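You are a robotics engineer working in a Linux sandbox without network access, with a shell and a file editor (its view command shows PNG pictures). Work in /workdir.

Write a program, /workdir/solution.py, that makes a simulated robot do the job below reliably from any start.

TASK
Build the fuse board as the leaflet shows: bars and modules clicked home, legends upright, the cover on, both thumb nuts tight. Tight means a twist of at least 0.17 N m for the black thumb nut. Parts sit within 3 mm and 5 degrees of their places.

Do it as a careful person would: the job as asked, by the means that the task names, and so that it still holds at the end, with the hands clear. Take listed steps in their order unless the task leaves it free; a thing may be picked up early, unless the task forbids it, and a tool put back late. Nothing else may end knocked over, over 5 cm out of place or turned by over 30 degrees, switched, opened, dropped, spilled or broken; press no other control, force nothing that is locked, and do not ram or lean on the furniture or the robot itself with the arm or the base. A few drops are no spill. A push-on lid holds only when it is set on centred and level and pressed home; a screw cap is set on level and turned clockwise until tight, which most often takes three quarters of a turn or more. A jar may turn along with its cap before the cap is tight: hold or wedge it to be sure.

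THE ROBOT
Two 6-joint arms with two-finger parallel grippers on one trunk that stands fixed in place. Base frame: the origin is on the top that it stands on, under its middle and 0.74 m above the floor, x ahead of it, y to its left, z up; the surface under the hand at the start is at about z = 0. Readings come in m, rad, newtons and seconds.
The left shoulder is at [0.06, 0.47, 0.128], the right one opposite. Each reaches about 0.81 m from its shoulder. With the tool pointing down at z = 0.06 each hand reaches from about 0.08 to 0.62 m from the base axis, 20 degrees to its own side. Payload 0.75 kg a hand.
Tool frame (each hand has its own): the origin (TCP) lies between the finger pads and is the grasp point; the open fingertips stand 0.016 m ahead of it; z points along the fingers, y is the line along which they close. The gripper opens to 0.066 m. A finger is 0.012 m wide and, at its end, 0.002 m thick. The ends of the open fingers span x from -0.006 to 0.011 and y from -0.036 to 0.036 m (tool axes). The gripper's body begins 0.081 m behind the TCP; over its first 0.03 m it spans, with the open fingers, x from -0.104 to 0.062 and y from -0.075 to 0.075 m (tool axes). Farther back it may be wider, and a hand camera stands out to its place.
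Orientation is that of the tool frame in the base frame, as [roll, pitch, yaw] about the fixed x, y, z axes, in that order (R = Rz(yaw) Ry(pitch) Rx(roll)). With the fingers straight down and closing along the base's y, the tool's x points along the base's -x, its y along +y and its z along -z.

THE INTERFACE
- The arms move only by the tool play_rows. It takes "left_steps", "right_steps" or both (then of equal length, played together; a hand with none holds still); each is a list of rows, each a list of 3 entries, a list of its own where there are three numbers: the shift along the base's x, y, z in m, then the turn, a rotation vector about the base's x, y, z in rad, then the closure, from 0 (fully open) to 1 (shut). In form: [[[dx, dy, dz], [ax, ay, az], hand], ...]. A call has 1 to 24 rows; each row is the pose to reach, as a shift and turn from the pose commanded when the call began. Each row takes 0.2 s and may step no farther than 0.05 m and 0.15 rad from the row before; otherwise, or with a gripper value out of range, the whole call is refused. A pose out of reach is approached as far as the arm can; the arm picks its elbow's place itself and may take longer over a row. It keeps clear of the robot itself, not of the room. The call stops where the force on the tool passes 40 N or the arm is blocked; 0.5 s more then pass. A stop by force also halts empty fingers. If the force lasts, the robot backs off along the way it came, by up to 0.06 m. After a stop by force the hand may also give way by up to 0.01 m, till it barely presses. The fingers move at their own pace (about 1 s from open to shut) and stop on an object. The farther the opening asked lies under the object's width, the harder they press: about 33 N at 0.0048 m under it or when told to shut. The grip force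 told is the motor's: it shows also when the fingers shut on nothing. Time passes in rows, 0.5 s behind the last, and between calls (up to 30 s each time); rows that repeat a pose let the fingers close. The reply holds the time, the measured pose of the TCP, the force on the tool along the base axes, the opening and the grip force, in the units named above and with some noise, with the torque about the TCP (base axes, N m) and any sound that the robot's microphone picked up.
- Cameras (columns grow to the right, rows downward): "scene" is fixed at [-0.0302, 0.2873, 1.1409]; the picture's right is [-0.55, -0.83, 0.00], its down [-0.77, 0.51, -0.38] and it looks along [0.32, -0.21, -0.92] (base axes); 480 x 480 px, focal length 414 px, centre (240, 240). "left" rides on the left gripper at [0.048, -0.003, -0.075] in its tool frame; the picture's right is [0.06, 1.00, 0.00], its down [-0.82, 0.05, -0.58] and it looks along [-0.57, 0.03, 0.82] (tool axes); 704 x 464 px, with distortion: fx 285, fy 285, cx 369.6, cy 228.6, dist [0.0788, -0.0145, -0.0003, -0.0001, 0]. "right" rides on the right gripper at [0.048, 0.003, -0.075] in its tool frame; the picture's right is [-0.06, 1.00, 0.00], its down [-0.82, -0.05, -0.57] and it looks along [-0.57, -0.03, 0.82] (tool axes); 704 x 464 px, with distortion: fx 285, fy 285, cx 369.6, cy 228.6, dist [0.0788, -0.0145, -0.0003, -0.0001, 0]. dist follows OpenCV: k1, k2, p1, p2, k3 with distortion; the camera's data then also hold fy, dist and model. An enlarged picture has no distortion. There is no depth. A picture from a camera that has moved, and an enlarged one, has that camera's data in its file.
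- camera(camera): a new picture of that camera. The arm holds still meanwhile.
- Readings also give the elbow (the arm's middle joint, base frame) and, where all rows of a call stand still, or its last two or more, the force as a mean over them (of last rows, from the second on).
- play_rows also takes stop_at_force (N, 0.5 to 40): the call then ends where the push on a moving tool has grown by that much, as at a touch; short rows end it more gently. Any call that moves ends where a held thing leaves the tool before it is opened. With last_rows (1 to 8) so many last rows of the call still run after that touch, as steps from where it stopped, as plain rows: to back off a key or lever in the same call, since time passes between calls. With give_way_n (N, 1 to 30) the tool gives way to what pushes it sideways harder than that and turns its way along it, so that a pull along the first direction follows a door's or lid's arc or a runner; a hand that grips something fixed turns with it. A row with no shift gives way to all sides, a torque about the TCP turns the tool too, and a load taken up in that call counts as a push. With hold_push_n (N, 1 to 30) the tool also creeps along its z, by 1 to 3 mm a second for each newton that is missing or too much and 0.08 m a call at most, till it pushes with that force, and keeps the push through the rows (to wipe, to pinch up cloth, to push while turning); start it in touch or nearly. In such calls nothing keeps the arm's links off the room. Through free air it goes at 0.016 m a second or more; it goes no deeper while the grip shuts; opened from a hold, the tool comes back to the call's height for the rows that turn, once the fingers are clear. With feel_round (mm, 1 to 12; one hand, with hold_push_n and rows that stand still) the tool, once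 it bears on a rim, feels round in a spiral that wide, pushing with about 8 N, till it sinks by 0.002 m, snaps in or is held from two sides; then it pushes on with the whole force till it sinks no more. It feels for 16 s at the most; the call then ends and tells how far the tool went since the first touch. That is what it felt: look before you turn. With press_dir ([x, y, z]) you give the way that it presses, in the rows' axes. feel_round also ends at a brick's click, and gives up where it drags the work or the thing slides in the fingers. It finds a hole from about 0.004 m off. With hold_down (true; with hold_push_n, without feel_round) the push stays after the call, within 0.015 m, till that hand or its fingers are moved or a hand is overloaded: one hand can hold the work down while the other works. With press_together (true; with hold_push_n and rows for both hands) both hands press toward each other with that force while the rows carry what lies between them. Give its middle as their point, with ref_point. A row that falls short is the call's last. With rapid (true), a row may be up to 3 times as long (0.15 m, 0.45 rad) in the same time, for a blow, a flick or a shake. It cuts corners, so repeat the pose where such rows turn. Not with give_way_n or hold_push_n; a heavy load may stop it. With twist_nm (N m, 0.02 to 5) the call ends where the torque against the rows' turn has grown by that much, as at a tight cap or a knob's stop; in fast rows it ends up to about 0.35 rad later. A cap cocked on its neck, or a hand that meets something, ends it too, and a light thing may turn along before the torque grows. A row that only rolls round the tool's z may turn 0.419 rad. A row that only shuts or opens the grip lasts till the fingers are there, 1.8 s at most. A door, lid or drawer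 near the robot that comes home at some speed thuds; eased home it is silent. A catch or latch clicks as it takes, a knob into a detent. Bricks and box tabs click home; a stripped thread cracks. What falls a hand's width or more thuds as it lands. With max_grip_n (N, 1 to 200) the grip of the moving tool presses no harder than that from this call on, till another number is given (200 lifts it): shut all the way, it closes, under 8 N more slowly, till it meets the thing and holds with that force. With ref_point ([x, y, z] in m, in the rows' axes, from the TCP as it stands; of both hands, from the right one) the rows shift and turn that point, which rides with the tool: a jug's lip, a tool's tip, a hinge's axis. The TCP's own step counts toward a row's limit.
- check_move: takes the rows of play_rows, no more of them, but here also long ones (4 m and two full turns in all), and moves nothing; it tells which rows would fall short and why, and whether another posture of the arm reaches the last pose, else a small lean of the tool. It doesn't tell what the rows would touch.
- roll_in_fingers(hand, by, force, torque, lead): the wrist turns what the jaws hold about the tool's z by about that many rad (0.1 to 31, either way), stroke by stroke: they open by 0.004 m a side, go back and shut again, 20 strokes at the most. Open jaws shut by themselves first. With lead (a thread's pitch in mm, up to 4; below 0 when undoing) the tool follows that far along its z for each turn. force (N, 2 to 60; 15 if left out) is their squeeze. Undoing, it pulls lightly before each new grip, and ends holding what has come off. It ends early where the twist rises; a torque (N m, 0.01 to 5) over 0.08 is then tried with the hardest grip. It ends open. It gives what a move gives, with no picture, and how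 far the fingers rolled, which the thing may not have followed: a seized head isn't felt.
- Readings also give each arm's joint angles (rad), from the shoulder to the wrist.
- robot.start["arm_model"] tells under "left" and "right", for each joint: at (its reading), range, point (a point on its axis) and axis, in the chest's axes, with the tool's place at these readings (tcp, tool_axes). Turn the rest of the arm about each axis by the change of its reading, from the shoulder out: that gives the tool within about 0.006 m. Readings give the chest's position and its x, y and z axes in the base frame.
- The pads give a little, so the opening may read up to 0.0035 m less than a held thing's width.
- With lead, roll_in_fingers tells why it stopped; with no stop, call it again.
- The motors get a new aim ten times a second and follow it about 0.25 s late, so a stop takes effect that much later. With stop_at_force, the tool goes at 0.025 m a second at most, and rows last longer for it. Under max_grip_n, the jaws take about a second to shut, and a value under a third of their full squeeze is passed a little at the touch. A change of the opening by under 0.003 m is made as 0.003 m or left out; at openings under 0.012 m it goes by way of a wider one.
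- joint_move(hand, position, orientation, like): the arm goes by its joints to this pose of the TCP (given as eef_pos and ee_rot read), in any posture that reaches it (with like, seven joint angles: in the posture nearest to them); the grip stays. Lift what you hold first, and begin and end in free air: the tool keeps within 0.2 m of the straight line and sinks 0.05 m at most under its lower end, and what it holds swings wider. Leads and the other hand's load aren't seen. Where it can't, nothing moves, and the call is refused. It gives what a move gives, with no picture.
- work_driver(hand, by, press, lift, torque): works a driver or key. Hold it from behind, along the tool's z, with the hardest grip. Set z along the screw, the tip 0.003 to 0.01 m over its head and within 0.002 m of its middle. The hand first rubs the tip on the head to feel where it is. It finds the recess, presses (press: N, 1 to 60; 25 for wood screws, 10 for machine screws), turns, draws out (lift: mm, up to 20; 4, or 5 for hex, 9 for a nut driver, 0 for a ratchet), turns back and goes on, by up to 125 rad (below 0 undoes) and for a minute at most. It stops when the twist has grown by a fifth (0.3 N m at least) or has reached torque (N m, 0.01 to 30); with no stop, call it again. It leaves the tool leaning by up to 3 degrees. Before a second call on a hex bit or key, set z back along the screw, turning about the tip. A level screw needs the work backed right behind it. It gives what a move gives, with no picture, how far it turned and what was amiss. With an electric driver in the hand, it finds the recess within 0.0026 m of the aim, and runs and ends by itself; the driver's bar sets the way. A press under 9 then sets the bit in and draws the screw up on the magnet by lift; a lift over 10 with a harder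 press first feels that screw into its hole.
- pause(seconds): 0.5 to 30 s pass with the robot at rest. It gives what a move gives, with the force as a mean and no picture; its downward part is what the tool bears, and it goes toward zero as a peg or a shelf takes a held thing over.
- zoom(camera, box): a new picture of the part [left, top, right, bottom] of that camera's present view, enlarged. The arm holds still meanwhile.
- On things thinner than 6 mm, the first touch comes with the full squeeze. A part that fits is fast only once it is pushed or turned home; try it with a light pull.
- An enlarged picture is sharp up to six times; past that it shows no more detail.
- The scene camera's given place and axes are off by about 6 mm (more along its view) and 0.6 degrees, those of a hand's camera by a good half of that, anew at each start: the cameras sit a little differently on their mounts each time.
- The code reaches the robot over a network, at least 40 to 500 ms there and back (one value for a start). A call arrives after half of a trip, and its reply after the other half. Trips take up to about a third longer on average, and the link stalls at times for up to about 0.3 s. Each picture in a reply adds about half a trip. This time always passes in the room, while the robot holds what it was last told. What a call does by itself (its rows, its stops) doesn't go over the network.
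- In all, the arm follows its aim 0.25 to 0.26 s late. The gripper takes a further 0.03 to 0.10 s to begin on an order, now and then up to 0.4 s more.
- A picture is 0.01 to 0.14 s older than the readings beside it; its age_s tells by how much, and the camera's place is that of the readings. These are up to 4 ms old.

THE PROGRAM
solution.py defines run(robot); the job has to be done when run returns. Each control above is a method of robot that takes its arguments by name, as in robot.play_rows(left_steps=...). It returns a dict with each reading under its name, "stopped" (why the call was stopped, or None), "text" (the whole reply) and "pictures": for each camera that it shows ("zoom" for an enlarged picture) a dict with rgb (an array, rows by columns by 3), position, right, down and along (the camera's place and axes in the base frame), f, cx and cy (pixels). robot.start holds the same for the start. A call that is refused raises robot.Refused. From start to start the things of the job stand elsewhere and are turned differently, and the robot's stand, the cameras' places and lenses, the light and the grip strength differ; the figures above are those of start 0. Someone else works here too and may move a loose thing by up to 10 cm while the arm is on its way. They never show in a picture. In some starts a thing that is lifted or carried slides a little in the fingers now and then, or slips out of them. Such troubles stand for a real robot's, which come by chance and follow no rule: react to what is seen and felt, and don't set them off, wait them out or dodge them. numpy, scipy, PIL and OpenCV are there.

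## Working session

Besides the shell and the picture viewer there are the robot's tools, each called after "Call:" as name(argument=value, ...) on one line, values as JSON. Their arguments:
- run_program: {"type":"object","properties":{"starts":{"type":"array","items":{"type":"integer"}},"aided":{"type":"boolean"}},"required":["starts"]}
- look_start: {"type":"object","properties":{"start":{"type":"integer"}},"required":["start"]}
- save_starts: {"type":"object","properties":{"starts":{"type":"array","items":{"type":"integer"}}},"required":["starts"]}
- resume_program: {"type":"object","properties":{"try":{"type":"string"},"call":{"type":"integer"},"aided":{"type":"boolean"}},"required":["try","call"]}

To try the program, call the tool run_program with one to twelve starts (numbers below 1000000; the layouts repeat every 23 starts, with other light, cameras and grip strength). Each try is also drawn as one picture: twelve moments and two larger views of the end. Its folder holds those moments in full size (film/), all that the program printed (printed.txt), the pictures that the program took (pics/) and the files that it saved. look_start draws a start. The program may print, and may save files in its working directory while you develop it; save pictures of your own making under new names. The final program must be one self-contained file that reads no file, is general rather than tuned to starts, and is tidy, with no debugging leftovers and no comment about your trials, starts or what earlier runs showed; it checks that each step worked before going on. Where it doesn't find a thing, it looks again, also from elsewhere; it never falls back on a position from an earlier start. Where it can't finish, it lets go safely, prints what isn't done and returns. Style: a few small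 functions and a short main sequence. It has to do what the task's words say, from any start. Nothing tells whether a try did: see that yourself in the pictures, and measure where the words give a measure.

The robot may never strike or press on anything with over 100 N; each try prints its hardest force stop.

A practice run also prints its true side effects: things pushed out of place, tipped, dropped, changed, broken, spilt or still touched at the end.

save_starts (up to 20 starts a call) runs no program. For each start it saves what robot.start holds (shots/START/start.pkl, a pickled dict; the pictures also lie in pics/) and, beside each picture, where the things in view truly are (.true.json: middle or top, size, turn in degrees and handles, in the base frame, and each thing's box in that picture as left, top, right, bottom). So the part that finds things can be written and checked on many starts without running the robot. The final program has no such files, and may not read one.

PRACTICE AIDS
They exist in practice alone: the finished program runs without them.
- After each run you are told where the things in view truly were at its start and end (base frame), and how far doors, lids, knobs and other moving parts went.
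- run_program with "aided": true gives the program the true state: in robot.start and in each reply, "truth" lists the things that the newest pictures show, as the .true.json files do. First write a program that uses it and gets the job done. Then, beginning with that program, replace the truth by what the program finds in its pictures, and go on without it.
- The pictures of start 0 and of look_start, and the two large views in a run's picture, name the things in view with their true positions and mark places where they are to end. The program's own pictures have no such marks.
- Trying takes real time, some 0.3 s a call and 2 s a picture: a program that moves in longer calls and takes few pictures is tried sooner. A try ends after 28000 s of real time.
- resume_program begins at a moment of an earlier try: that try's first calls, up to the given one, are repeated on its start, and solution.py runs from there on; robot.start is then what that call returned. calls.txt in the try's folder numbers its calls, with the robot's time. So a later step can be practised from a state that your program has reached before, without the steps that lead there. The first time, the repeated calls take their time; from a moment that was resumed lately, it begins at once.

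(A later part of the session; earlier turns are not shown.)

View /workdir/v/a.png

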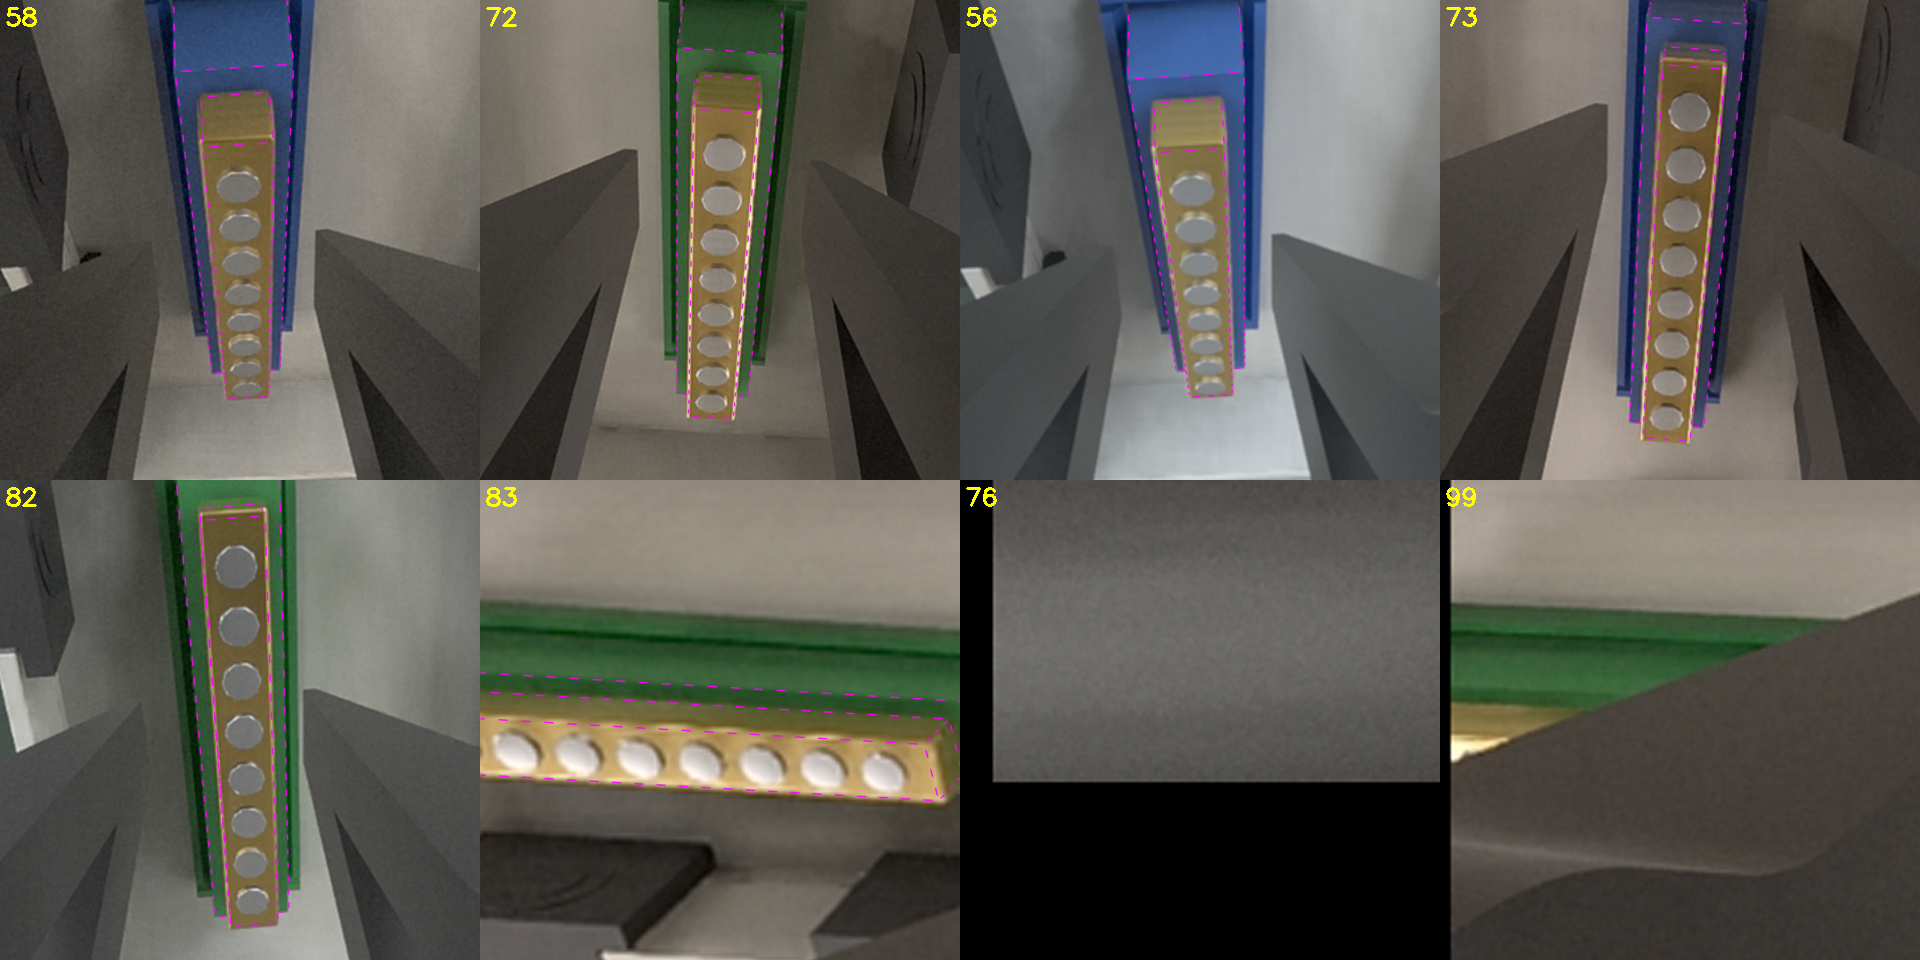

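```bash
cd /workdir; ls; wc -l src/*; cat build.sh
```

```text
boxcams.pkl
boxcams2.pkl
boxcams3.pkl
build.sh
cal9.pkl
cols.pkl
dev1.py
dev2.py
dev3.py
dev4.py
dev5.py
exp.py
explib.py
lg.sh
mock.py
models0.py
par.pkl
par4.pkl
par5.pkl
parts0.pkl
pics
runs
sheet.py
shots
solution.py
src
start0
t1.py
t10.py
t11.py
t12.py
t13.py
t14.py
t15.py
t16.py
t17.py
t18.py
t2.py
t20.py
t21.py
t22.py
t23.py
t24.py
t25.py
t26.py
t27.py
t28.py
t29.py
t3.py
t30.py
t31.py
t32.py
t33.py
t34.py
t35.py
t36.py
t37.py
t38.py
t39.py
t4.py
t40.py
t41.py
t42.py
t43.py
t44.py
t45.py
t5.py
t6.py
t7.py
t8.py
t9.py
tools.py
v
vis0.py
x_dev.py
x_fric.py
x_main1.py
x_survey.py
   74 src/a_head.py
   79 src/b_shape.py
  137 src/c_models.py
  152 src/d_vision.py
  205 src/e_arm.py
  124 src/f_bench.py
  250 src/g_find.py
  196 src/h_look.py
  213 src/i_plan.py
  256 src/j_work.py
 1686 total
#!/bin/bash
# usage: build.sh [extra dev files...]
cd /workdir; cat src/[a-y]_*.py "$@" > solution.py; python -c "import ast;ast.parse(open('/workdir/solution.py').read())" && wc -l solution.py
```

```bash
cd /workdir; cat src/a_head.py src/b_shape.py src/c_models.py
```

```text
"""Builds the fuse board: grommets, bars, busbar, modules, cover and thumb nuts.

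Every thing has a model of convex pieces whose edges are fitted to the pictures. The box is the
yardstick: the arms and the cameras are calibrated against it, and each part is steered by sight.
"""
import copy
import itertools
from collections import namedtuple
from functools import lru_cache
from operator import itemgetter

import cv2
import numpy as np
from scipy.ndimage import gaussian_filter1d
from scipy.spatial import ConvexHull
from scipy.spatial.transform import Rotation

MM, DEG = 1e-3, np.pi / 180
X, Y, Z = np.eye(3)
first = itemgetter(0)


# ---------------------------------------------------------------- poses

def rot(vector):
    return cv2.Rodrigues(np.asarray(vector, float))[0]


def normalised(vectors):
    return vectors / np.linalg.norm(vectors, axis=-1, keepdims=True)


def turn_of(T):
    return Rotation.from_matrix(T[..., :3, :3]).as_rotvec()


def pose(p=(0, 0, 0), R=np.eye(3)):
    T = np.eye(4)
    T[:3, :3], T[:3, 3] = R, p
    return T


def inv(T):
    return pose(-T[:3, :3].T @ T[:3, 3], T[:3, :3].T)


def apply(T, points):
    return points @ T[:3, :3].T + T[:3, 3]


def moved(T, step):
    """T shifted by step[:3] and turned about its own origin by step[3:], both in the outer axes."""
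    return pose(T[:3, 3] + step[:3], rot(step[3:]) @ T[:3, :3])


def shifted(T, shift):
    return pose(T[:3, 3] + shift, T[:3, :3])


def gap(A, B):
    """The step that moves pose A to pose B."""
    return np.r_[B[:3, 3] - A[:3, 3], turn_of(B[:3, :3] @ A[:3, :3].T)]


def apart(A, B):
    """Distance and angle between two poses."""
    return np.linalg.norm(gap(A, B).reshape(2, 3), axis=1)


def spread(shift_mm, turn_deg, axes=np.eye(3)):
    """Covariance of a pose from its standard deviations along and about the given axes."""
    A = np.kron(np.eye(2), axes[:3, :3]) * np.r_[np.ones(3) * shift_mm * MM, np.ones(3) * turn_deg * DEG]
    return A @ A.T


# ---------------------------------------------------------------- models

# Colours as logarithms against the box's white: brightness, red over blue, green over both.
TO_TINT = np.array([[1, 1, 1], [3, 0, -3], [-2, 4, -2]]).T / 3
COLOURS = dict(white=(.03, 0, 0), mat=(-.84, -.12, .12), wood=(-.24, .32, .06), black=(-1.26, -.04, -.02),
               shell=(-.3, -.03, .01), blue=(-.72, -1.03, -.09), green=(-.85, -.2, .88), red=(-.65, 1.08, -.63),
               yellow=(-.5, 1.36, .67), purple=(-.68, -.29, -.68), orange=(-.75, 1.13, .02), copper=(-1.1, 1, -.05),
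               brass=(-.67, .66, .2), grey=(-.42, -.05, 0), hole=(-1.9, -.04, 0), screw=(-.97, -.02, 0),
               steel=(-.54, -.04, 0), paper=(-.2, .07, 0), unknown=(0, 0, 0))
PAINT, TINTS = {name: k for k, name in enumerate(COLOURS)}, np.array(list(COLOURS.values()))


class Shape:
    """Convex pieces, given as (corners in mm, colour), with points along their edges.

    An edge between faces whose normals agree better than crease shows only as a silhouette.
    """

    def __init__(self, pieces, step=3, crease=.85):
        self.crease = crease
        self.corners = [np.asarray(c, float) * MM for c, _ in pieces]
        self.paint = np.array([PAINT[colour] for _, colour in pieces])
        planes, edges = [], []
        for k, corners in enumerate(self.corners):
            hull = ConvexHull(corners)
            eq = hull.equations
            planes.append(eq[np.unique(eq.round(5) + 0., axis=0, return_index=True)[1]])
            for (i, m), j in np.ndenumerate(hull.neighbors):
                if j > i and eq[i, :3] @ eq[j, :3] < .9999:
                    ia, ib = np.delete(hull.simplices[i], m)
                    a, b = corners[ia], corners[ib]
                    n = max(1, round(np.linalg.norm(b - a) / step / MM))
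                    edges += [[*(a + (b - a) * t), *(b - a) / n, *eq[i, :3], *eq[j, :3], k, ia, ib, t]
                              for t in (np.arange(n) + .5) / n]
        self.planes, self.first = np.vstack(planes), np.cumsum([0] + [len(p) for p in planes[:-1]])
        edges = np.array(edges)
        P, n1, n2 = edges[:, :3], edges[:, 6:9], edges[:, 9:12]
        a, b, c = (self.paint_at(P + n * .1 * MM) for n in (2 * n1 - n2, 2 * n2 - n1, n1 + n2))
        flush = (c < 0) & (np.maximum(a, b) == self.paint[edges[:, 12].astype(int)])
        self.edges = edges[~flush & (np.minimum(a, b) < 0)]
        every = np.vstack(self.corners)
        self.frame = np.vstack([every, self.edges[:, :3]])
        self.low, self.high = every.min(0), every.max(0)
        self.middle, self.radius = (self.low + self.high) / 2, np.linalg.norm(self.high - self.low) / 2

    def outside(self, points):
        """How far the points lie outside each piece."""
        return np.maximum.reduceat(points @ self.planes[:, :3].T + self.planes[:, 3], self.first, axis=1)

    def paint_at(self, points):
        d = self.outside(points)
        return np.where(d.min(1) < 0, self.paint[d.argmin(1)], -1)

    def cast(self, origin, rays):
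        """Distance along each ray to the shape, and the paint that it meets."""
        if len(rays) > 2000:
            return map(np.concatenate, zip(*(self.cast(origin, some) for some in np.array_split(rays, len(rays) // 1000))))
        slope = (self.planes[:, :3] @ rays.T).astype(np.float32) + np.float32(1e-12)
        t = -(self.planes[:, :3] @ origin + self.planes[:, 3]).astype(np.float32)[:, None] / slope
        enter = np.maximum.reduceat(np.where(slope < 0, t, 0), self.first)
        enter[enter >= np.minimum.reduceat(np.where(slope > 0, t, np.inf), self.first)] = np.inf
        return enter.min(0), self.paint[enter.argmin(0)]


@lru_cache(None)
def surface(shape, count):
    """About so many points spread evenly over the shape: place, normal and paint; and the area of each."""
    hulls = [ConvexHull(corners) for corners in shape.corners]
    faces = np.vstack([hull.points[hull.simplices] for hull in hulls])
    normals = np.vstack([hull.equations[:, :3] for hull in hulls])
    paints = np.repeat(shape.paint, [len(hull.simplices) for hull in hulls])
    areas = np.cumsum(np.linalg.norm(np.cross(faces[:, 1] - faces[:, 0], faces[:, 2] - faces[:, 0]), axis=1) / 2)
    k = np.arange(count) + .5
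    face = np.searchsorted(areas, k * areas[-1] / count)
    s, t = np.sqrt(k * .7549 % 1), k * .5698 % 1
    P = np.einsum("kc,kcx->kx", np.c_[1 - s, s * (1 - t), s * t], faces[face])
    bare = np.all([shape.paint_at(P + normals[face] * out * MM) < 0 for out in (.1, 5)], axis=0)
    return P[bare], normals[face][bare], paints[face][bare], areas[-1] / count


def block(x0, x1, y0, y1, z0, z1):
    return np.array(list(itertools.product((x0, x1), (y0, y1), (z0, z1))), float)


def disc(x, y, radius, z0, z1, sides=12):
    turns = np.arange(sides) * 2 * np.pi / sides
    return np.array([[x + radius * np.cos(a), y + radius * np.sin(a), z] for a in turns for z in (z0, z1)])


def loft(*sections):
    """The corners of a piece with the given level sections, each as x0, x1, y0, y1, z."""
    return np.array([[x, y, z] for x0, x1, y0, y1, z in sections for x in (x0, x1) for y in (y0, y1)], float)


def mirrored(axis, *pieces):
    return [(corners * (1 - flip * axis), colour) for corners, colour in pieces for flip in (0, 2)]


def socket(x, colour):
    walls = mirrored(Y, (loft((-41.5, 41.5, 7.5, 10.5, 4), (-41.5, 41.5, 7.5, 10.5, 7.5), (-41.5, 41.5, 9, 10.5, 9)), colour))
    walls += mirrored(X, (loft((38.5, 41.5, -10.5, 10.5, 4), (38.5, 41.5, -10.5, 10.5, 7.5), (40, 41.5, -10.5, 10.5, 9)), colour))
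    return [(corners + [x, 61, 0], colour) for corners, _ in walls]


def box_shape():
    jaws = mirrored(Y, (loft((80, 90.6, 3.6, 6.6, 4), (80, 90.6, 3.6, 6.6, 14.5), (80, 90.6, 5.1, 6.6, 16)), "black"))
    clip = jaws + [(loft((90.6, 94.6, -6.6, 6.6, 4), (90.6, 94.6, -6.6, 6.6, 14.5), (92.1, 94.6, -6.6, 6.6, 16)), "black")]
    half = [(block(132, 135, -92, 92, 4, 30), "white"), (block(43.1, 76.9, 92, 95, 8, 30), "white"),
            (block(103.1, 135, 92, 95, 8, 30), "white"), (disc(112, -70, 5, 4, 61.5), "white"),
            (disc(112, -70, 3, 61.5, 75), "steel"), *((corners - 52 * Y, colour) for corners, colour in clip),
            (loft((108.5, 118, -16, 16, 16), (108.5, 118, -16, 16, 27), (111, 118, -16, 16, 29)), "black"),
            *mirrored(Y, (block(112.6, 146.5, 95.9, 106.5, 0, 7), "wood"), (block(135.9, 146.5, 72.6, 95.9, 0, 7), "wood"))]
    return Shape([(block(-135, 135, -95, 95, 0, 4), "white"), (block(-135, 135, -95, -92, 4, 30), "white"),
                  (block(-135, 135, 92, 95, 4, 8), "white"), (block(-16.9, 16.9, 92, 95, 8, 30), "white"),
                  (block(-119.6, 119.6, -11.5, 11.5, 4, 14), "steel"),
                  *mirrored(Y, (block(-119.6, 119.6, 11.5, 17.5, 15, 16), "steel")),
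                  *mirrored(X, *half), *socket(-58, "blue"), *socket(58, "green")])


def module_shape(colour, ways):
    w, lever = 9 * ways - .25, 9 * ways - 2.6
    pieces = [(loft((1 - w, w - 1, -40, 40, 5), (-w, w, -41, 41, 6), (-w, w, -41, 41, 49)), "shell"),
              (block(-w, w, -22.5, 22.5, 49, 67), colour),
              *mirrored(Y, (loft((1.5 - w, w - 1.5, 19.5, 41, 0), (-w, w, 18, 41, 1.5), (-w, w, 18, 41, 5)), "shell"))]
    if colour != "grey":
        pieces += [(block(-lever, lever, -14, -7, 67, 75.5), "shell" if colour == "black" else "black")]
        pieces += [(disc(x, y, 3.5, 49, 49.2, 8), "screw") for x in ((0,), (-9, 9))[ways - 1] for y in (-32, 32)]
    return Shape(pieces)


def bar_shape(colour):
    return Shape([(loft((-37, 37, -6, 6, 0), (-38, 38, -7, 7, 1), (-38, 38, -7, 7, 16)), colour),
                  (block(-34, 34, -4.2, 4.2, 16, 24), "brass")])


@lru_cache(None)
def fingers(opening, grow):
    """Both fingers in the tool frame, this many mm apart and larger by a margin that grows away from the tips."""
    def piece(more, *sections):
        return loft(*((x0 - more, x1 + more, y0, y1 + more, z) for x0, x1, y0, y1, z in sections)) + opening / 2 * Y
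    return Shape(mirrored(Y, (piece(grow, (-1, 9.3, 0, 1.3, 16 + grow / 2), (-9.7, 15, 2, 15.4, -14)), "black"),
                          (piece(2 * grow, (-9.7, 15, 2, 15.4, -14), (-22, 21, 4, 27, -40)), "black"),
                          (piece(3 * grow, (-24, 26, 4, 27, -40), (-28, 30, 5, 30, -54), (-22, 22, 5, 30, -80)), "black")))


FINGERTIPS = Shape([(corners / MM, "black") for corners in fingers(66, 0).corners[:2]], 1, crease=-1)
PALM = Shape([(corners, "black") for corners in (block(-28, 28, -83, 83, -114, -72), block(-49, 40, -28, 28, -146, -74),
                                                 block(20, 70, -19, 19, -104, -64), block(-112, -45, -32, 32, -150, -86),
                                                 block(-45, 45, -45, 45, -237, -135))], 10)
ARM_LINKS = Shape([(block(-35, 95, -45, 45, 0, 335), "black")], 25), Shape([(block(0, 330, -40, 40, -35, 35), "black")], 25)
BOX = box_shape()
MAT = Shape([(block(-450, 450, -120, 210, -9, -.3), "wood"), (block(-444, 444, -114, 204, -.3, 0), "mat")], 10)
TABLE = Shape([(block(-900, 700, -400, 500, -30, -9), "wood")], 500)
LEAFLET = Shape([(loft((-212, 212, 220, 400, -9), (-212, 212, 358, 364, 256)), "paper")], 500)
TRUNK = Shape([(disc(0, 0, 52, 0, 70), "black"), (disc(0, 0, 30, 0, 900), "black"),
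               *mirrored(Y, (disc(60, 470, 125, 0, 30), "black"), (disc(60, 470, 65, 0, 170), "black"))], 500)
GROMMET = Shape([*mirrored(Y, (loft((-17, 17, 3, 6, 0), (-17, 17, 2, 6, 2), (-17, 17, 2, 6, 25)), "black")),
                 (block(-12.5, 12.5, -2, 2, 4, 24.5), "hole"), (block(-12.5, 12.5, -2, 2, 24.5, 25), "black")], 2)
BUSBAR = Shape([(block(-90, 90, -3, 3, 0, 24), "orange"),
                *((block(x - 2.8, x + 2.8, 3, 22, 0, 1.5), "copper") for x in range(-72, 73, 18))])
COVER = Shape([*mirrored(Y, (block(-135, 135, 92, 95, 0, 32), "white"), (block(-135, 135, 23, 95, 32, 35), "white"),
                         (block(-112, 112, 23, 26, 35, 47.5), "white")),
               *mirrored(X, (block(132, 135, -92, 92, 0, 32), "white"), (block(109, 135, -23, 23, 32, 35), "white"),
                         (block(109, 112, -23, 23, 35, 47.5), "white"), (disc(112, -70, 4.2, 35, 35.2), "hole"))])
NUT = Shape([(disc(0, 0, 12.6, 4, 16), "black"), (disc(0, 0, 8, 0, 4), "black"), (disc(0, 0, 3.3, 16, 16.2), "hole")], 2)


UPRIGHT, ON_X, ON_Y, UPSIDE_DOWN = ([rot(axis * a * DEG) for a in angles] for axis, angles in
                                    ((X, [0]), (Y, [90, -90]), (X, [90, -90]), (X, [180])))


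class Kind:
    """A kind of part; lengths are given in mm.

    key: its telling colour; rests: the ways it likes to lie; seats: its places in the box;
    pinches: the axis, width and points of each way to hold it; entry: how far over its seat it first touches;
    play: how far aside it may be there if it is to click home; folds: how often it looks the same in a full turn.
    """

    def __init__(self, name, shape, key, rests, seats=(), pinches=(), entry=0, play=0, folds=1):
        self.name, self.shape, self.key, self.rests, self.pinches = name, shape, PAINT[key], rests, pinches
        self.seats = [pose(np.array(seat) * MM) for seat in seats]
        self.entry, self.play, self.folds, self.on_rail = entry * MM, play * MM, folds, shape.high[2] > .06


def lattice(xs, ys, zs):
    return list(itertools.product(xs, ys, zs))


def module(name, ways, *places):
    colour, aside = name.split()[0].replace("white", "shell"), (0, -3.5 * ways, 3.5 * ways)
    pinches = [(Y, 45, lattice(aside, [0], [57.5, 60, 62.5])), (X, 18 * ways - .5, [(0, 0, 55), *lattice([0], [-28, 0, 28], [35])])]
    return Kind(name, module_shape(colour, ways), colour, UPRIGHT + ON_X, [(x, 0, 11) for x in places], pinches,
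                entry=5, play=1.3, folds=1 + (colour == "grey"))


def bar(name, place):
    colour, along = name.split()[0], (0, -12, 12, -28, 28)
    return Kind(name, bar_shape(colour), colour, UPRIGHT + ON_Y[:1], [(place, 61, 4)],
                [(Y, 14, lattice(along, [0], [13, 15])), (Z, 24, lattice(along, [-4, -2, 2, 4], [12]))], entry=5, play=1.8, folds=2)


BOX_KIND = Kind("box", BOX, "white", UPRIGHT)
COVER_KIND = Kind("cover", COVER, "white", UPRIGHT, [(0, 0, 30)], [(Y, 52, lattice([0, -15, 15], [0], [42.5]))], entry=16)
NUT_KIND = Kind("thumb nut", NUT, "black", UPRIGHT, [(-112, -70, 65), (112, -70, 65)],
                [(rot(Z * a * DEG) @ X, 25, [(0, 0, 10)]) for a in range(0, 180, 30)], entry=10, play=1, folds=12)
KINDS = [Kind("grommet", GROMMET, "black", UPRIGHT + ON_Y[:1], [(x, 93.5, 4) for x in (-90, -30, 30, 90)],
              [(Y, 12, lattice([0], [0], [15, 12.5, 19])), (X, 34, lattice([0], [0, -2.5, 2.5, -4.5, 4.5], [12.5, 17]))],
              entry=26, folds=2),
         bar("blue neutral bar", -58), bar("green earth bar", 58),
         Kind("busbar", BUSBAR, "orange", UPRIGHT + ON_Y, [(0, -52, 4)],
              [(Y, 6, lattice([0, -20, 20], [0], [14])), (Z, 24, lattice([-9, 9, -27, 27, -45, 45], [-3, 0, 4.5], [12]))], entry=12),
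         module("red main switch", 2, -90), module("white trip switch", 2, -54), module("black breaker", 1, -27),
         module("purple breaker", 1, -9, 9), module("yellow breaker", 1, 27), module("blue breaker", 1, 45, 63),
         module("green breaker", 1, 81), module("grey blank", 1, 99), COVER_KIND, NUT_KIND]
```

```bash
cd /workdir; cat src/d_vision.py src/e_arm.py
```

```text
# ---------------------------------------------------------------- vision

class View:
    """A picture without distortion, with the pose T of its camera."""

    def __init__(self, picture):
        rgb, self.f = picture["rgb"], picture["f"]
        self.centre = np.array([picture["cx"], picture["cy"]]) - .5
        self.free = np.ones(rgb.shape[:2], np.uint8)
        self.free[:2] = self.free[-2:] = self.free[:, :2] = self.free[:, -2:] = 0
        self.rgb, self.image = rgb, cv2.GaussianBlur(rgb.astype(np.float32), (0, 0), .7) + 14
        axes = np.array([picture["right"], picture["down"], picture["along"]]).T
        self.T = pose(picture["position"], Rotation.from_matrix(axes).as_matrix())

    def pixels(self, in_camera):
        return in_camera[..., :2] / np.maximum(in_camera[..., 2:], 1e-3) * self.f + self.centre

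    def project(self, points):
        return self.pixels(apply(inv(self.T), points))

    def rays(self, uv):
        rays = np.c_[(uv - self.centre) / self.f, np.ones(len(uv))] @ self.T[:3, :3].T
        return rays / np.linalg.norm(rays, axis=1, keepdims=True)

    def sees(self, uv):
        u, v = np.clip(uv.round(), 0, np.array(self.free.shape[::-1]) - 1).astype(int).T
        return self.free[v, u].T > 0

    def colours(self, uv):
        uv = uv.astype(np.float32)
        return cv2.remap(self.image, uv[..., 0], uv[..., 1], cv2.INTER_LINEAR, borderMode=cv2.BORDER_REPLICATE)

    def hide(self, hulls):
        """Masks the convex hulls of these sets of points, given in the camera's frame."""
        for points in hulls:
            ahead, behind = points[points[:, 2] > 3 * MM], points[points[:, 2] <= 3 * MM]
            cuts = [a + (b - a) * (a[2] - 3 * MM) / (a[2] - b[2]) for a in ahead for b in behind]
            if len(ahead):
                corners = self.pixels(np.vstack([ahead, *cuts])).clip(-3e4, 3e4)
                cv2.fillConvexPoly(self.free, cv2.convexHull(corners.astype(np.int32)), 0)


def cast(origin, rays, things):
    """Distance, paint and index of what each ray meets first among things, a list of (shape, pose)."""
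    far, paint, index = np.full(len(rays), np.inf), np.full(len(rays), PAINT["unknown"]), np.full(len(rays), -1)
    for k, (shape, T) in enumerate(things):
        to = apply(T, shape.middle) - origin
        near = np.flatnonzero(to @ to - np.maximum(rays @ to, 0) ** 2 < shape.radius ** 2)
        if len(near):
            t, p = shape.cast(apply(inv(T), origin), rays[near] @ T[:3, :3])
            ahead = t < far[near]
            far[near[ahead]], paint[near[ahead]], index[near[ahead]] = t[ahead], p[ahead], k
    return far, paint, index


def outline(view, things, others, most=700):
    """The edge points of things that the view shows: place, pixel, normal, length and the expected contrast."""
    eye, rows = view.T[:3, 3], []
    for shape, T in things:
        P, t, n1, n2 = apply(T, shape.edges[:, :3]), *(shape.edges[:, k:k + 3] @ T[:3, :3].T for k in (3, 6, 9))
        front1, front2 = ((P - eye) * n1).sum(1) < 0, ((P - eye) * n2).sum(1) < 0
        shown = np.where((n1 * n2).sum(1) > shape.crease, front1 != front2, front1 | front2)
        shown &= ((P - eye) @ view.T[:3, 2] > .02) & view.sees(view.project(P))
        rows.append(np.c_[P, t, np.arange(len(P))][shown])
    rows = np.vstack(rows)
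    stride = max(1, len(rows) / most)
    P, t, ids = np.split(rows[np.arange(0, len(rows) - .5, stride).astype(int)], [3, 6], axis=1)
    uv = view.project(P)
    along = view.project(P + t / 2) - view.project(P - t / 2)
    length = np.linalg.norm(along, axis=1) + 1e-9
    normal = along[:, ::-1] * [-1, 1] / length[:, None]
    far, paint, _ = cast(eye, view.rays(np.vstack([uv, uv - 1.5 * normal, uv + 1.5 * normal])), things + others)
    keep = far[:len(P)] > np.linalg.norm(P - eye, axis=1) - .6 * MM
    _, before, after = paint.reshape(3, -1)
    contrast = TINTS[after] - TINTS[before]
    contrast[np.maximum(before, after) >= PAINT["steel"]] = 0
    return [a[keep] for a in (P, uv, normal, length, contrast, length * stride, ids[:, 0].astype(int))]


def edge_peaks(view, uv, normal, length, contrast, reach):
    """Strength and offset of the fitting edges met along each normal, in cells of half a pixel."""
    offsets = np.arange(-2 * reach - 2, 2 * reach + 3) / 2
    along = normal[:, ::-1] * [1, -1] * np.minimum(length, 12)[:, None]
    line = uv[:, None] + normal[:, None] * offsets[:, None]
    profile = sum(view.colours(line + a * along[:, None]) for a in (-.33, 0, .33))
    level = gaussian_filter1d(profile, 8, axis=1)[:, 1:-1]
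    change = (profile[:, 2:] - profile[:, :-2]) / level @ TO_TINT
    size, expected = np.linalg.norm(change, axis=2), np.linalg.norm(contrast, axis=1, keepdims=True)
    agree = np.einsum("nkc,nc->nk", change, contrast) / (size * expected + 1e-9)
    sure = np.clip(expected / .2 - 1, 0, 1)
    strength = size ** 2 / (size ** 2 + (.035 + .05 * expected) ** 2) * (sure * agree.clip(0) ** 3 + (1 - sure) * .5)
    rise = np.linalg.norm(profile[:, 2:] - profile[:, :-2], axis=2)
    a, b, c = rise[:, :-2], rise[:, 1:-1], rise[:, 2:]
    peaks = strength[:, 1:-1] * ((b >= a) & (b > c)) * view.sees(line[:, 2:-2])
    return peaks, offsets[2:-2] + np.clip((a - c) / np.minimum(a - 2 * b + c, -1e-6), -1, 1) / 4, .5 + sure[:, 0] / 2


def gather(views, things, others, pivot, cov):
    """Edge evidence for things in all views, and how each edge point moves as the things move about the pivot."""
    found = [(view, *outline(view, things, others)) for view in views]
    found = [f for f in found if len(f[1])]
    if not found:
        return None
    J = []
    for view, P, uv, normal, *_ in found:
        C = apply(inv(view.T), P)
        g = np.c_[normal, -(normal * C[:, :2]).sum(1) / C[:, 2]] * view.f / C[:, 2:] @ view.T[:3, :3].T
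        J.append(np.c_[g, np.cross(P - pivot, g)])
    J = np.vstack(J)
    scatter = np.percentile(np.sqrt(((J @ cov) * J).sum(1)), 80)
    reach = int(np.clip(2.5 * scatter + 4, 4, 60))
    peaks, offsets, trust = map(np.concatenate, zip(*(edge_peaks(f[0], *f[2:6], reach) for f in found)))
    weight = np.concatenate([np.minimum(f[6], 20) for f in found]) * trust / 20
    return J, peaks, offsets, weight, scatter


def best_step(J, peaks, offsets, weight, scatter, doubt, mean, cov):
    """The step that lays the edge points on the picture's edges: many guesses, sharpened and thinned out in turn."""
    prior, rows, middle = np.linalg.inv(cov), np.arange(len(J)), peaks.shape[1] // 2
    guesses = np.random.default_rng(0).normal(size=(int(min(40 * scatter ** 2, 3000)), 6)) @ np.linalg.cholesky(doubt).T
    steps, pairs = np.vstack([np.zeros(6), guesses]), (J[:, :, None] * J[:, None]).reshape(-1, 36)
    for blur, keep in ((4, 100), (2.5, 40), (1.5, 16), (.9, 6), (.6, 3)):
        if blur > max(scatter, .9):
            continue
        near, pull = (gaussian_filter1d(a, 2 * blur, axis=1, mode="constant") * 5 * blur for a in (peaks, peaks * offsets))
        near[:, 0] = near[:, -1] = 0
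        for k in range(6):
            cells = np.clip(np.rint(2 * steps @ J.T) + middle, 0, 2 * middle).astype(int)
            support = near[rows, cells]
            w = weight * support / (support + .3)
            score = np.log1p(support / .3) @ weight - ((steps - mean) @ prior * (steps - mean)).sum(1) / 2
            order = np.argsort(-score)[:keep]
            steps, cells, support, w, score = (a[order] for a in (steps, cells, support, w, score))
            information = (w @ pairs).reshape(-1, 6, 6) / (.6 * blur) ** 2 + prior
            if k < 5:
                aim = (w * pull[rows, cells] / (support + 1e-6)) @ J / (.6 * blur) ** 2 + prior @ mean
                steps = np.linalg.solve(information, aim[..., None])[..., 0]
    return steps[0], np.linalg.inv(information[0]), w[0].sum() / weight.sum()


def fit(views, things, others, T, cov, rounds=3):
    """Moves frame T, and the things with it, onto the views' edges. Gives its pose, covariance and the share matched."""
    now, doubt, share = T, cov, 0
    for k in range(rounds):
        doubt = 4 * doubt + cov / 30 ** k if k else cov
        evidence = gather(views, [(s, now @ inv(T) @ P) for s, P in things], others, now[:3, 3], doubt)
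        if evidence is None:
            return T, cov, 0
        step, doubt, share = best_step(*evidence, doubt, gap(now, T), cov)
        now = moved(now, step)
    return now, doubt, share


# ---------------------------------------------------------------- arms

UPPER_ARM, FOREARM, HAND, REACH = np.array([.05955, 0, .3]), .3, .1997, .59
LOWEST, HIGHEST = np.array([-2, -1.7, .15, -2.95, .3, -2.98]), np.array([2, 1.17, 3, 2.95, 2.12, 2.98])
STIFFNESS = np.array([300, 300, 300, 100, 100, 100])
ENCODER_STEP = 1.53e-3
ARM_ERRORS = np.r_[[.035] * 6, .002, .002, [2 * MM] * 3, [.5 * DEG] * 3, .03, .03, .004, .06, [.6 * MM] * 3, [.15 * DEG] * 3]


class Setback(Exception):
    """Something did not go as planned; the step can be tried anew."""


def links(q):
    """Poses of the upper arm, the forearm and the tool, from the shoulder."""
    upper = rot(Z * q[0]) @ rot(Y * q[1])
    fore = upper @ rot(Y * (q[2] - np.pi / 2))
    tool = fore @ rot(X * q[3]) @ rot(Y * q[4]) @ rot(X * q[5]) @ rot(Y * np.pi / 2)
    elbow = upper @ UPPER_ARM
    return pose(R=upper), pose(elbow, fore), pose(elbow + FOREARM * fore[:, 0] + HAND * tool[:, 2], tool)


def joints_for(T):
    """Joint angles for a tool pose given from the shoulder, and how far out the wrist is."""
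    wrist, upper = T[:3, 3] - HAND * T[:3, 2], np.linalg.norm(UPPER_ARM)
    out, span = np.hypot(*wrist[:2]), np.linalg.norm(wrist)
    swing = np.arctan2(wrist[1], wrist[0])
    rise = np.arctan2(wrist[2], out) + np.arccos(min(1, (upper ** 2 + span ** 2 - FOREARM ** 2) / (2 * upper * span)))
    lift = np.arctan2(UPPER_ARM[2], UPPER_ARM[0]) - rise
    dip = np.arctan2(upper * np.sin(rise) - wrist[2], out - upper * np.cos(rise))
    W = (rot(Z * swing) @ rot(Y * dip)).T @ T[:3, :3] @ rot(-Y * np.pi / 2)
    return np.array([swing, lift, dip - lift + np.pi / 2, np.arctan2(W[1, 0], -W[2, 0]),
                     np.arccos(np.clip(W[0, 0], -1, 1)), np.arctan2(W[0, 1], W[0, 2])]), span


def slope(function, x):
    """How the pose function(x) moves with each entry of x."""
    return np.array([gap(function(x), function(x + d)) for d in 1e-4 * np.eye(len(x))]).T / 1e-4


def weight_torque(q):
    """The torques that carry the arm's own weight."""
    dip = q[1] + q[2] - np.pi / 2
    s4, c4, s5, c5 = np.sin(q[3]), np.cos(q[3]), np.sin(q[4]), np.cos(q[4])
    elbow = -3.9 * np.cos(dip) - .7 * (np.cos(dip) * c5 - np.sin(dip) * c4 * s5)
    shoulder = elbow - 22.3 * (rot(Y * q[1]) @ UPPER_ARM)[0]
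    return np.array([0, shoulder, elbow, .7 * np.cos(dip) * s4 * s5, .7 * (np.sin(dip) * s5 - np.cos(dip) * c4 * c5), 0])


def lead(q, way):
    """By how much the command must lie ahead of joints that move this way, against sag and friction."""
    load = weight_torque(q)
    friction = np.array([1.75, .9 + 1.47 * abs(load[1]), 5.2, 2.1, 2.25, 2.7])
    return (load * [0, 2.2, 2.45, 20, 20, 0] + [0, -1.6, 2, 0, 0, 0] + way * friction) * 1e-3


class Arm:
    """One arm: its readings, its commands and what is known of its errors."""

    def __init__(self, robot, side):
        self.robot, self.side = robot, side
        self.signs = np.array([-1, 1, 1, -1, 1, -1]) if side == "left" else np.ones(6)
        self.shoulder = pose([.06, .47 if side == "left" else -.47, .128])
        self.read(robot.start)
        self.eye = View(robot.start["pictures"][side])
        self.aim, self.synced, self.way, self.bias = self.q, False, np.ones(6, int), np.zeros((3, 6))
        self.closure, self.held, self.grip, self.clicked = 0., None, None, False
        self.given_mount = inv(self.told(self.q)) @ self.eye.T
        self.forget()

    def forget(self):
        self.error, self.doubt = np.zeros(len(ARM_ERRORS)), np.diag(ARM_ERRORS ** 2)
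        self.mount, self.mount_doubt, self.last_seen = self.given_mount, spread(3, .01), self.tool()

    def read(self, reply):
        self.q = np.delete(reply[self.side + "_joint angles"], 2) * self.signs
        self.opening, self.force = reply[self.side + "_grip_width"], np.array(reply[self.side + "_contact_force"])
        self.reply = reply

    def told(self, q):
        return self.shoulder @ links(q)[2]

    def frames(self, q, error):
        """True poses of the base and of the tool on its flange, and the true joints' offsets."""
        in_hand = error[8:14] + error[18:]
        base = pose(error[14:17], rot(Z * error[17]))
        return base, pose(in_hand[:3], rot(in_hand[3:])), error[:6] + np.r_[0, error[6:8], 0, 0, 0] * weight_torque(q)

    def tool(self, q=None, error=None):
        """Where the tool truly is at these joint readings."""
        q = self.q if q is None else q
        base, in_hand, offsets = self.frames(q, self.error if error is None else error)
        return base @ self.told(q + offsets) @ in_hand

    def solve(self, T, margin=0):
        """The joint readings that put the tool at T, or None where they come within the margin of their limits."""
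        base, in_hand, _ = self.frames(self.q, self.error)
        q, span = joints_for(inv(base @ self.shoulder) @ T @ inv(in_hand))
        q = q - self.frames(q, self.error)[2]
        return q if span < REACH - margin / 8 and (q > LOWEST + margin).all() and (q < HIGHEST - margin).all() else None

    def expect(self):
        """Doubt in the tool's pose; what was learnt at the last look fades with the way gone since."""
        fade = np.ones(len(self.error))
        fade[18:] = .7 * np.exp(-apart(self.last_seen, self.tool()) @ [10, 3])
        self.error, self.last_seen = self.error * fade, self.tool()
        self.doubt = self.doubt * np.outer(fade, fade) + np.diag((1 - fade ** 2) * ARM_ERRORS ** 2)
        J = slope(lambda error: self.tool(error=error), self.error)
        return J @ self.doubt @ J.T

    def learn(self, T, doubt):
        """Takes in that the tool was seen to be at T."""
        for _ in range(2):
            J = slope(lambda error: self.tool(error=error), self.error)
            expected = J @ self.doubt @ J.T
            gain = self.doubt @ J.T @ np.linalg.inv(expected)
            self.error = self.error + gain @ gap(self.tool(), T)
        self.doubt = self.doubt + gain @ (doubt - expected) @ gain.T

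    def call(self, control, **arguments):
        try:
            self.read(getattr(self.robot, control)(**arguments))
        except self.robot.Refused as refusal:
            raise Setback(f"refused: {refusal}")
        CALL(self, control, arguments)
        self.clicked |= "snap" in str(self.reply.get("heard"))
        self.synced &= control == "play_rows" and not self.reply["stopped"]
        return self.reply

    def sync(self):
        """Gives the arm a known command again."""
        if not self.synced:
            self.aim = self.q + lead(self.q, 0)
            T = self.told(self.aim)
            self.call("joint_move", hand=self.side, position=T[:3, 3].tolist(),
                      orientation=Rotation.from_matrix(T[:3, :3]).as_euler("xyz").tolist())
            self.synced = True

    def play(self, aims):
        """Commands these joint angles, one a row; longer steps are split."""
        self.sync()
        path = []
        for a, b in zip([self.aim, *aims], aims):
            n = int(max(apart(self.told(a), self.told(b)) / [.046, .138])) + 1
            path += [a + (b - a) * (k + 1) / n for k in range(n)]
        for some in np.array_split(path, -(-len(path) // 21)):
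            steps = [gap(self.told(self.aim), self.told(q)) for q in some]
            self.aim = some[-1]
            self.call("play_rows", **{self.side + "_steps": [[s[:3].tolist(), s[3:].tolist(), self.closure] for s in steps]})
            if self.reply["stopped"]:
                raise Setback(f"the {self.side} arm was stopped: {self.reply['stopped']}")

    def follow(self, path):
        """Goes through these joint readings, leading each joint by its sag and friction. Tells which joints moved."""
        self.sync()
        aims, last, used = [self.aim], self.q, np.zeros(6, bool)
        for q in path:
            moving = abs(q - last) > .6 * ENCODER_STEP
            self.way = np.where(moving, np.sign(q - last), self.way).astype(int)
            aims.append(np.where(moving, q + lead(q, self.way) + self.bias[self.way, range(6)], aims[-1]))
            last, used = np.where(moving, q, last), used | moving
        self.play(aims[1:])
        return used

    def move(self, path):
        """Follows a path through free air, and learns the joints' friction from where they come to rest."""
        used = self.follow(path)
        cells, lag = (self.way[used], np.flatnonzero(used)), self.aim - self.q - lead(self.q, self.way)
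        self.bias[cells] += .35 * (lag[used] - self.bias[cells]).clip(-.01, .01)

    def line(self, T, step=.01):
        """Joint readings along the straight way to the tool pose T."""
        here = self.tool()
        n = int(max(apart(here, T) / [step, 5 * step])) + 1
        return [self.joints(moved(here, gap(here, T) * (k + 1) / n)) for k in range(n)]

    def withdraw(self, shift):
        """Moves by this shift, or by as much of it as is in reach."""
        here, n = self.tool(), int(np.linalg.norm(shift) / .008) + 1
        path = [self.solve(shifted(here, shift * (k + 1) / n)) for k in range(n)]
        self.follow([self.q, *itertools.takewhile(lambda q: q is not None, path)])

    def joints(self, T):
        q = self.solve(T)
        if q is None:
            raise Setback(f"the {self.side} arm does not reach there")
        return q

    def push(self, T, newtons):
        """Presses down toward the tool pose T with about this force and no pull sideways, and eases off."""
        q = self.joints(T)
        full = q + lead(q, self.way) - slope(self.told, q)[2] * newtons / STIFFNESS
        self.play([self.aim + (full - self.aim) * min(k / 6, 1) for k in range(1, 10)])
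        LOG("force", self.force)
        self.relax()

    def relax(self):
        self.play([self.q + lead(self.q, 0)])

    def open_to(self, opening):
        self.sync()
        self.closure = float(np.clip(1 - opening / .066, 0, 1))
        self.play([self.aim])
```

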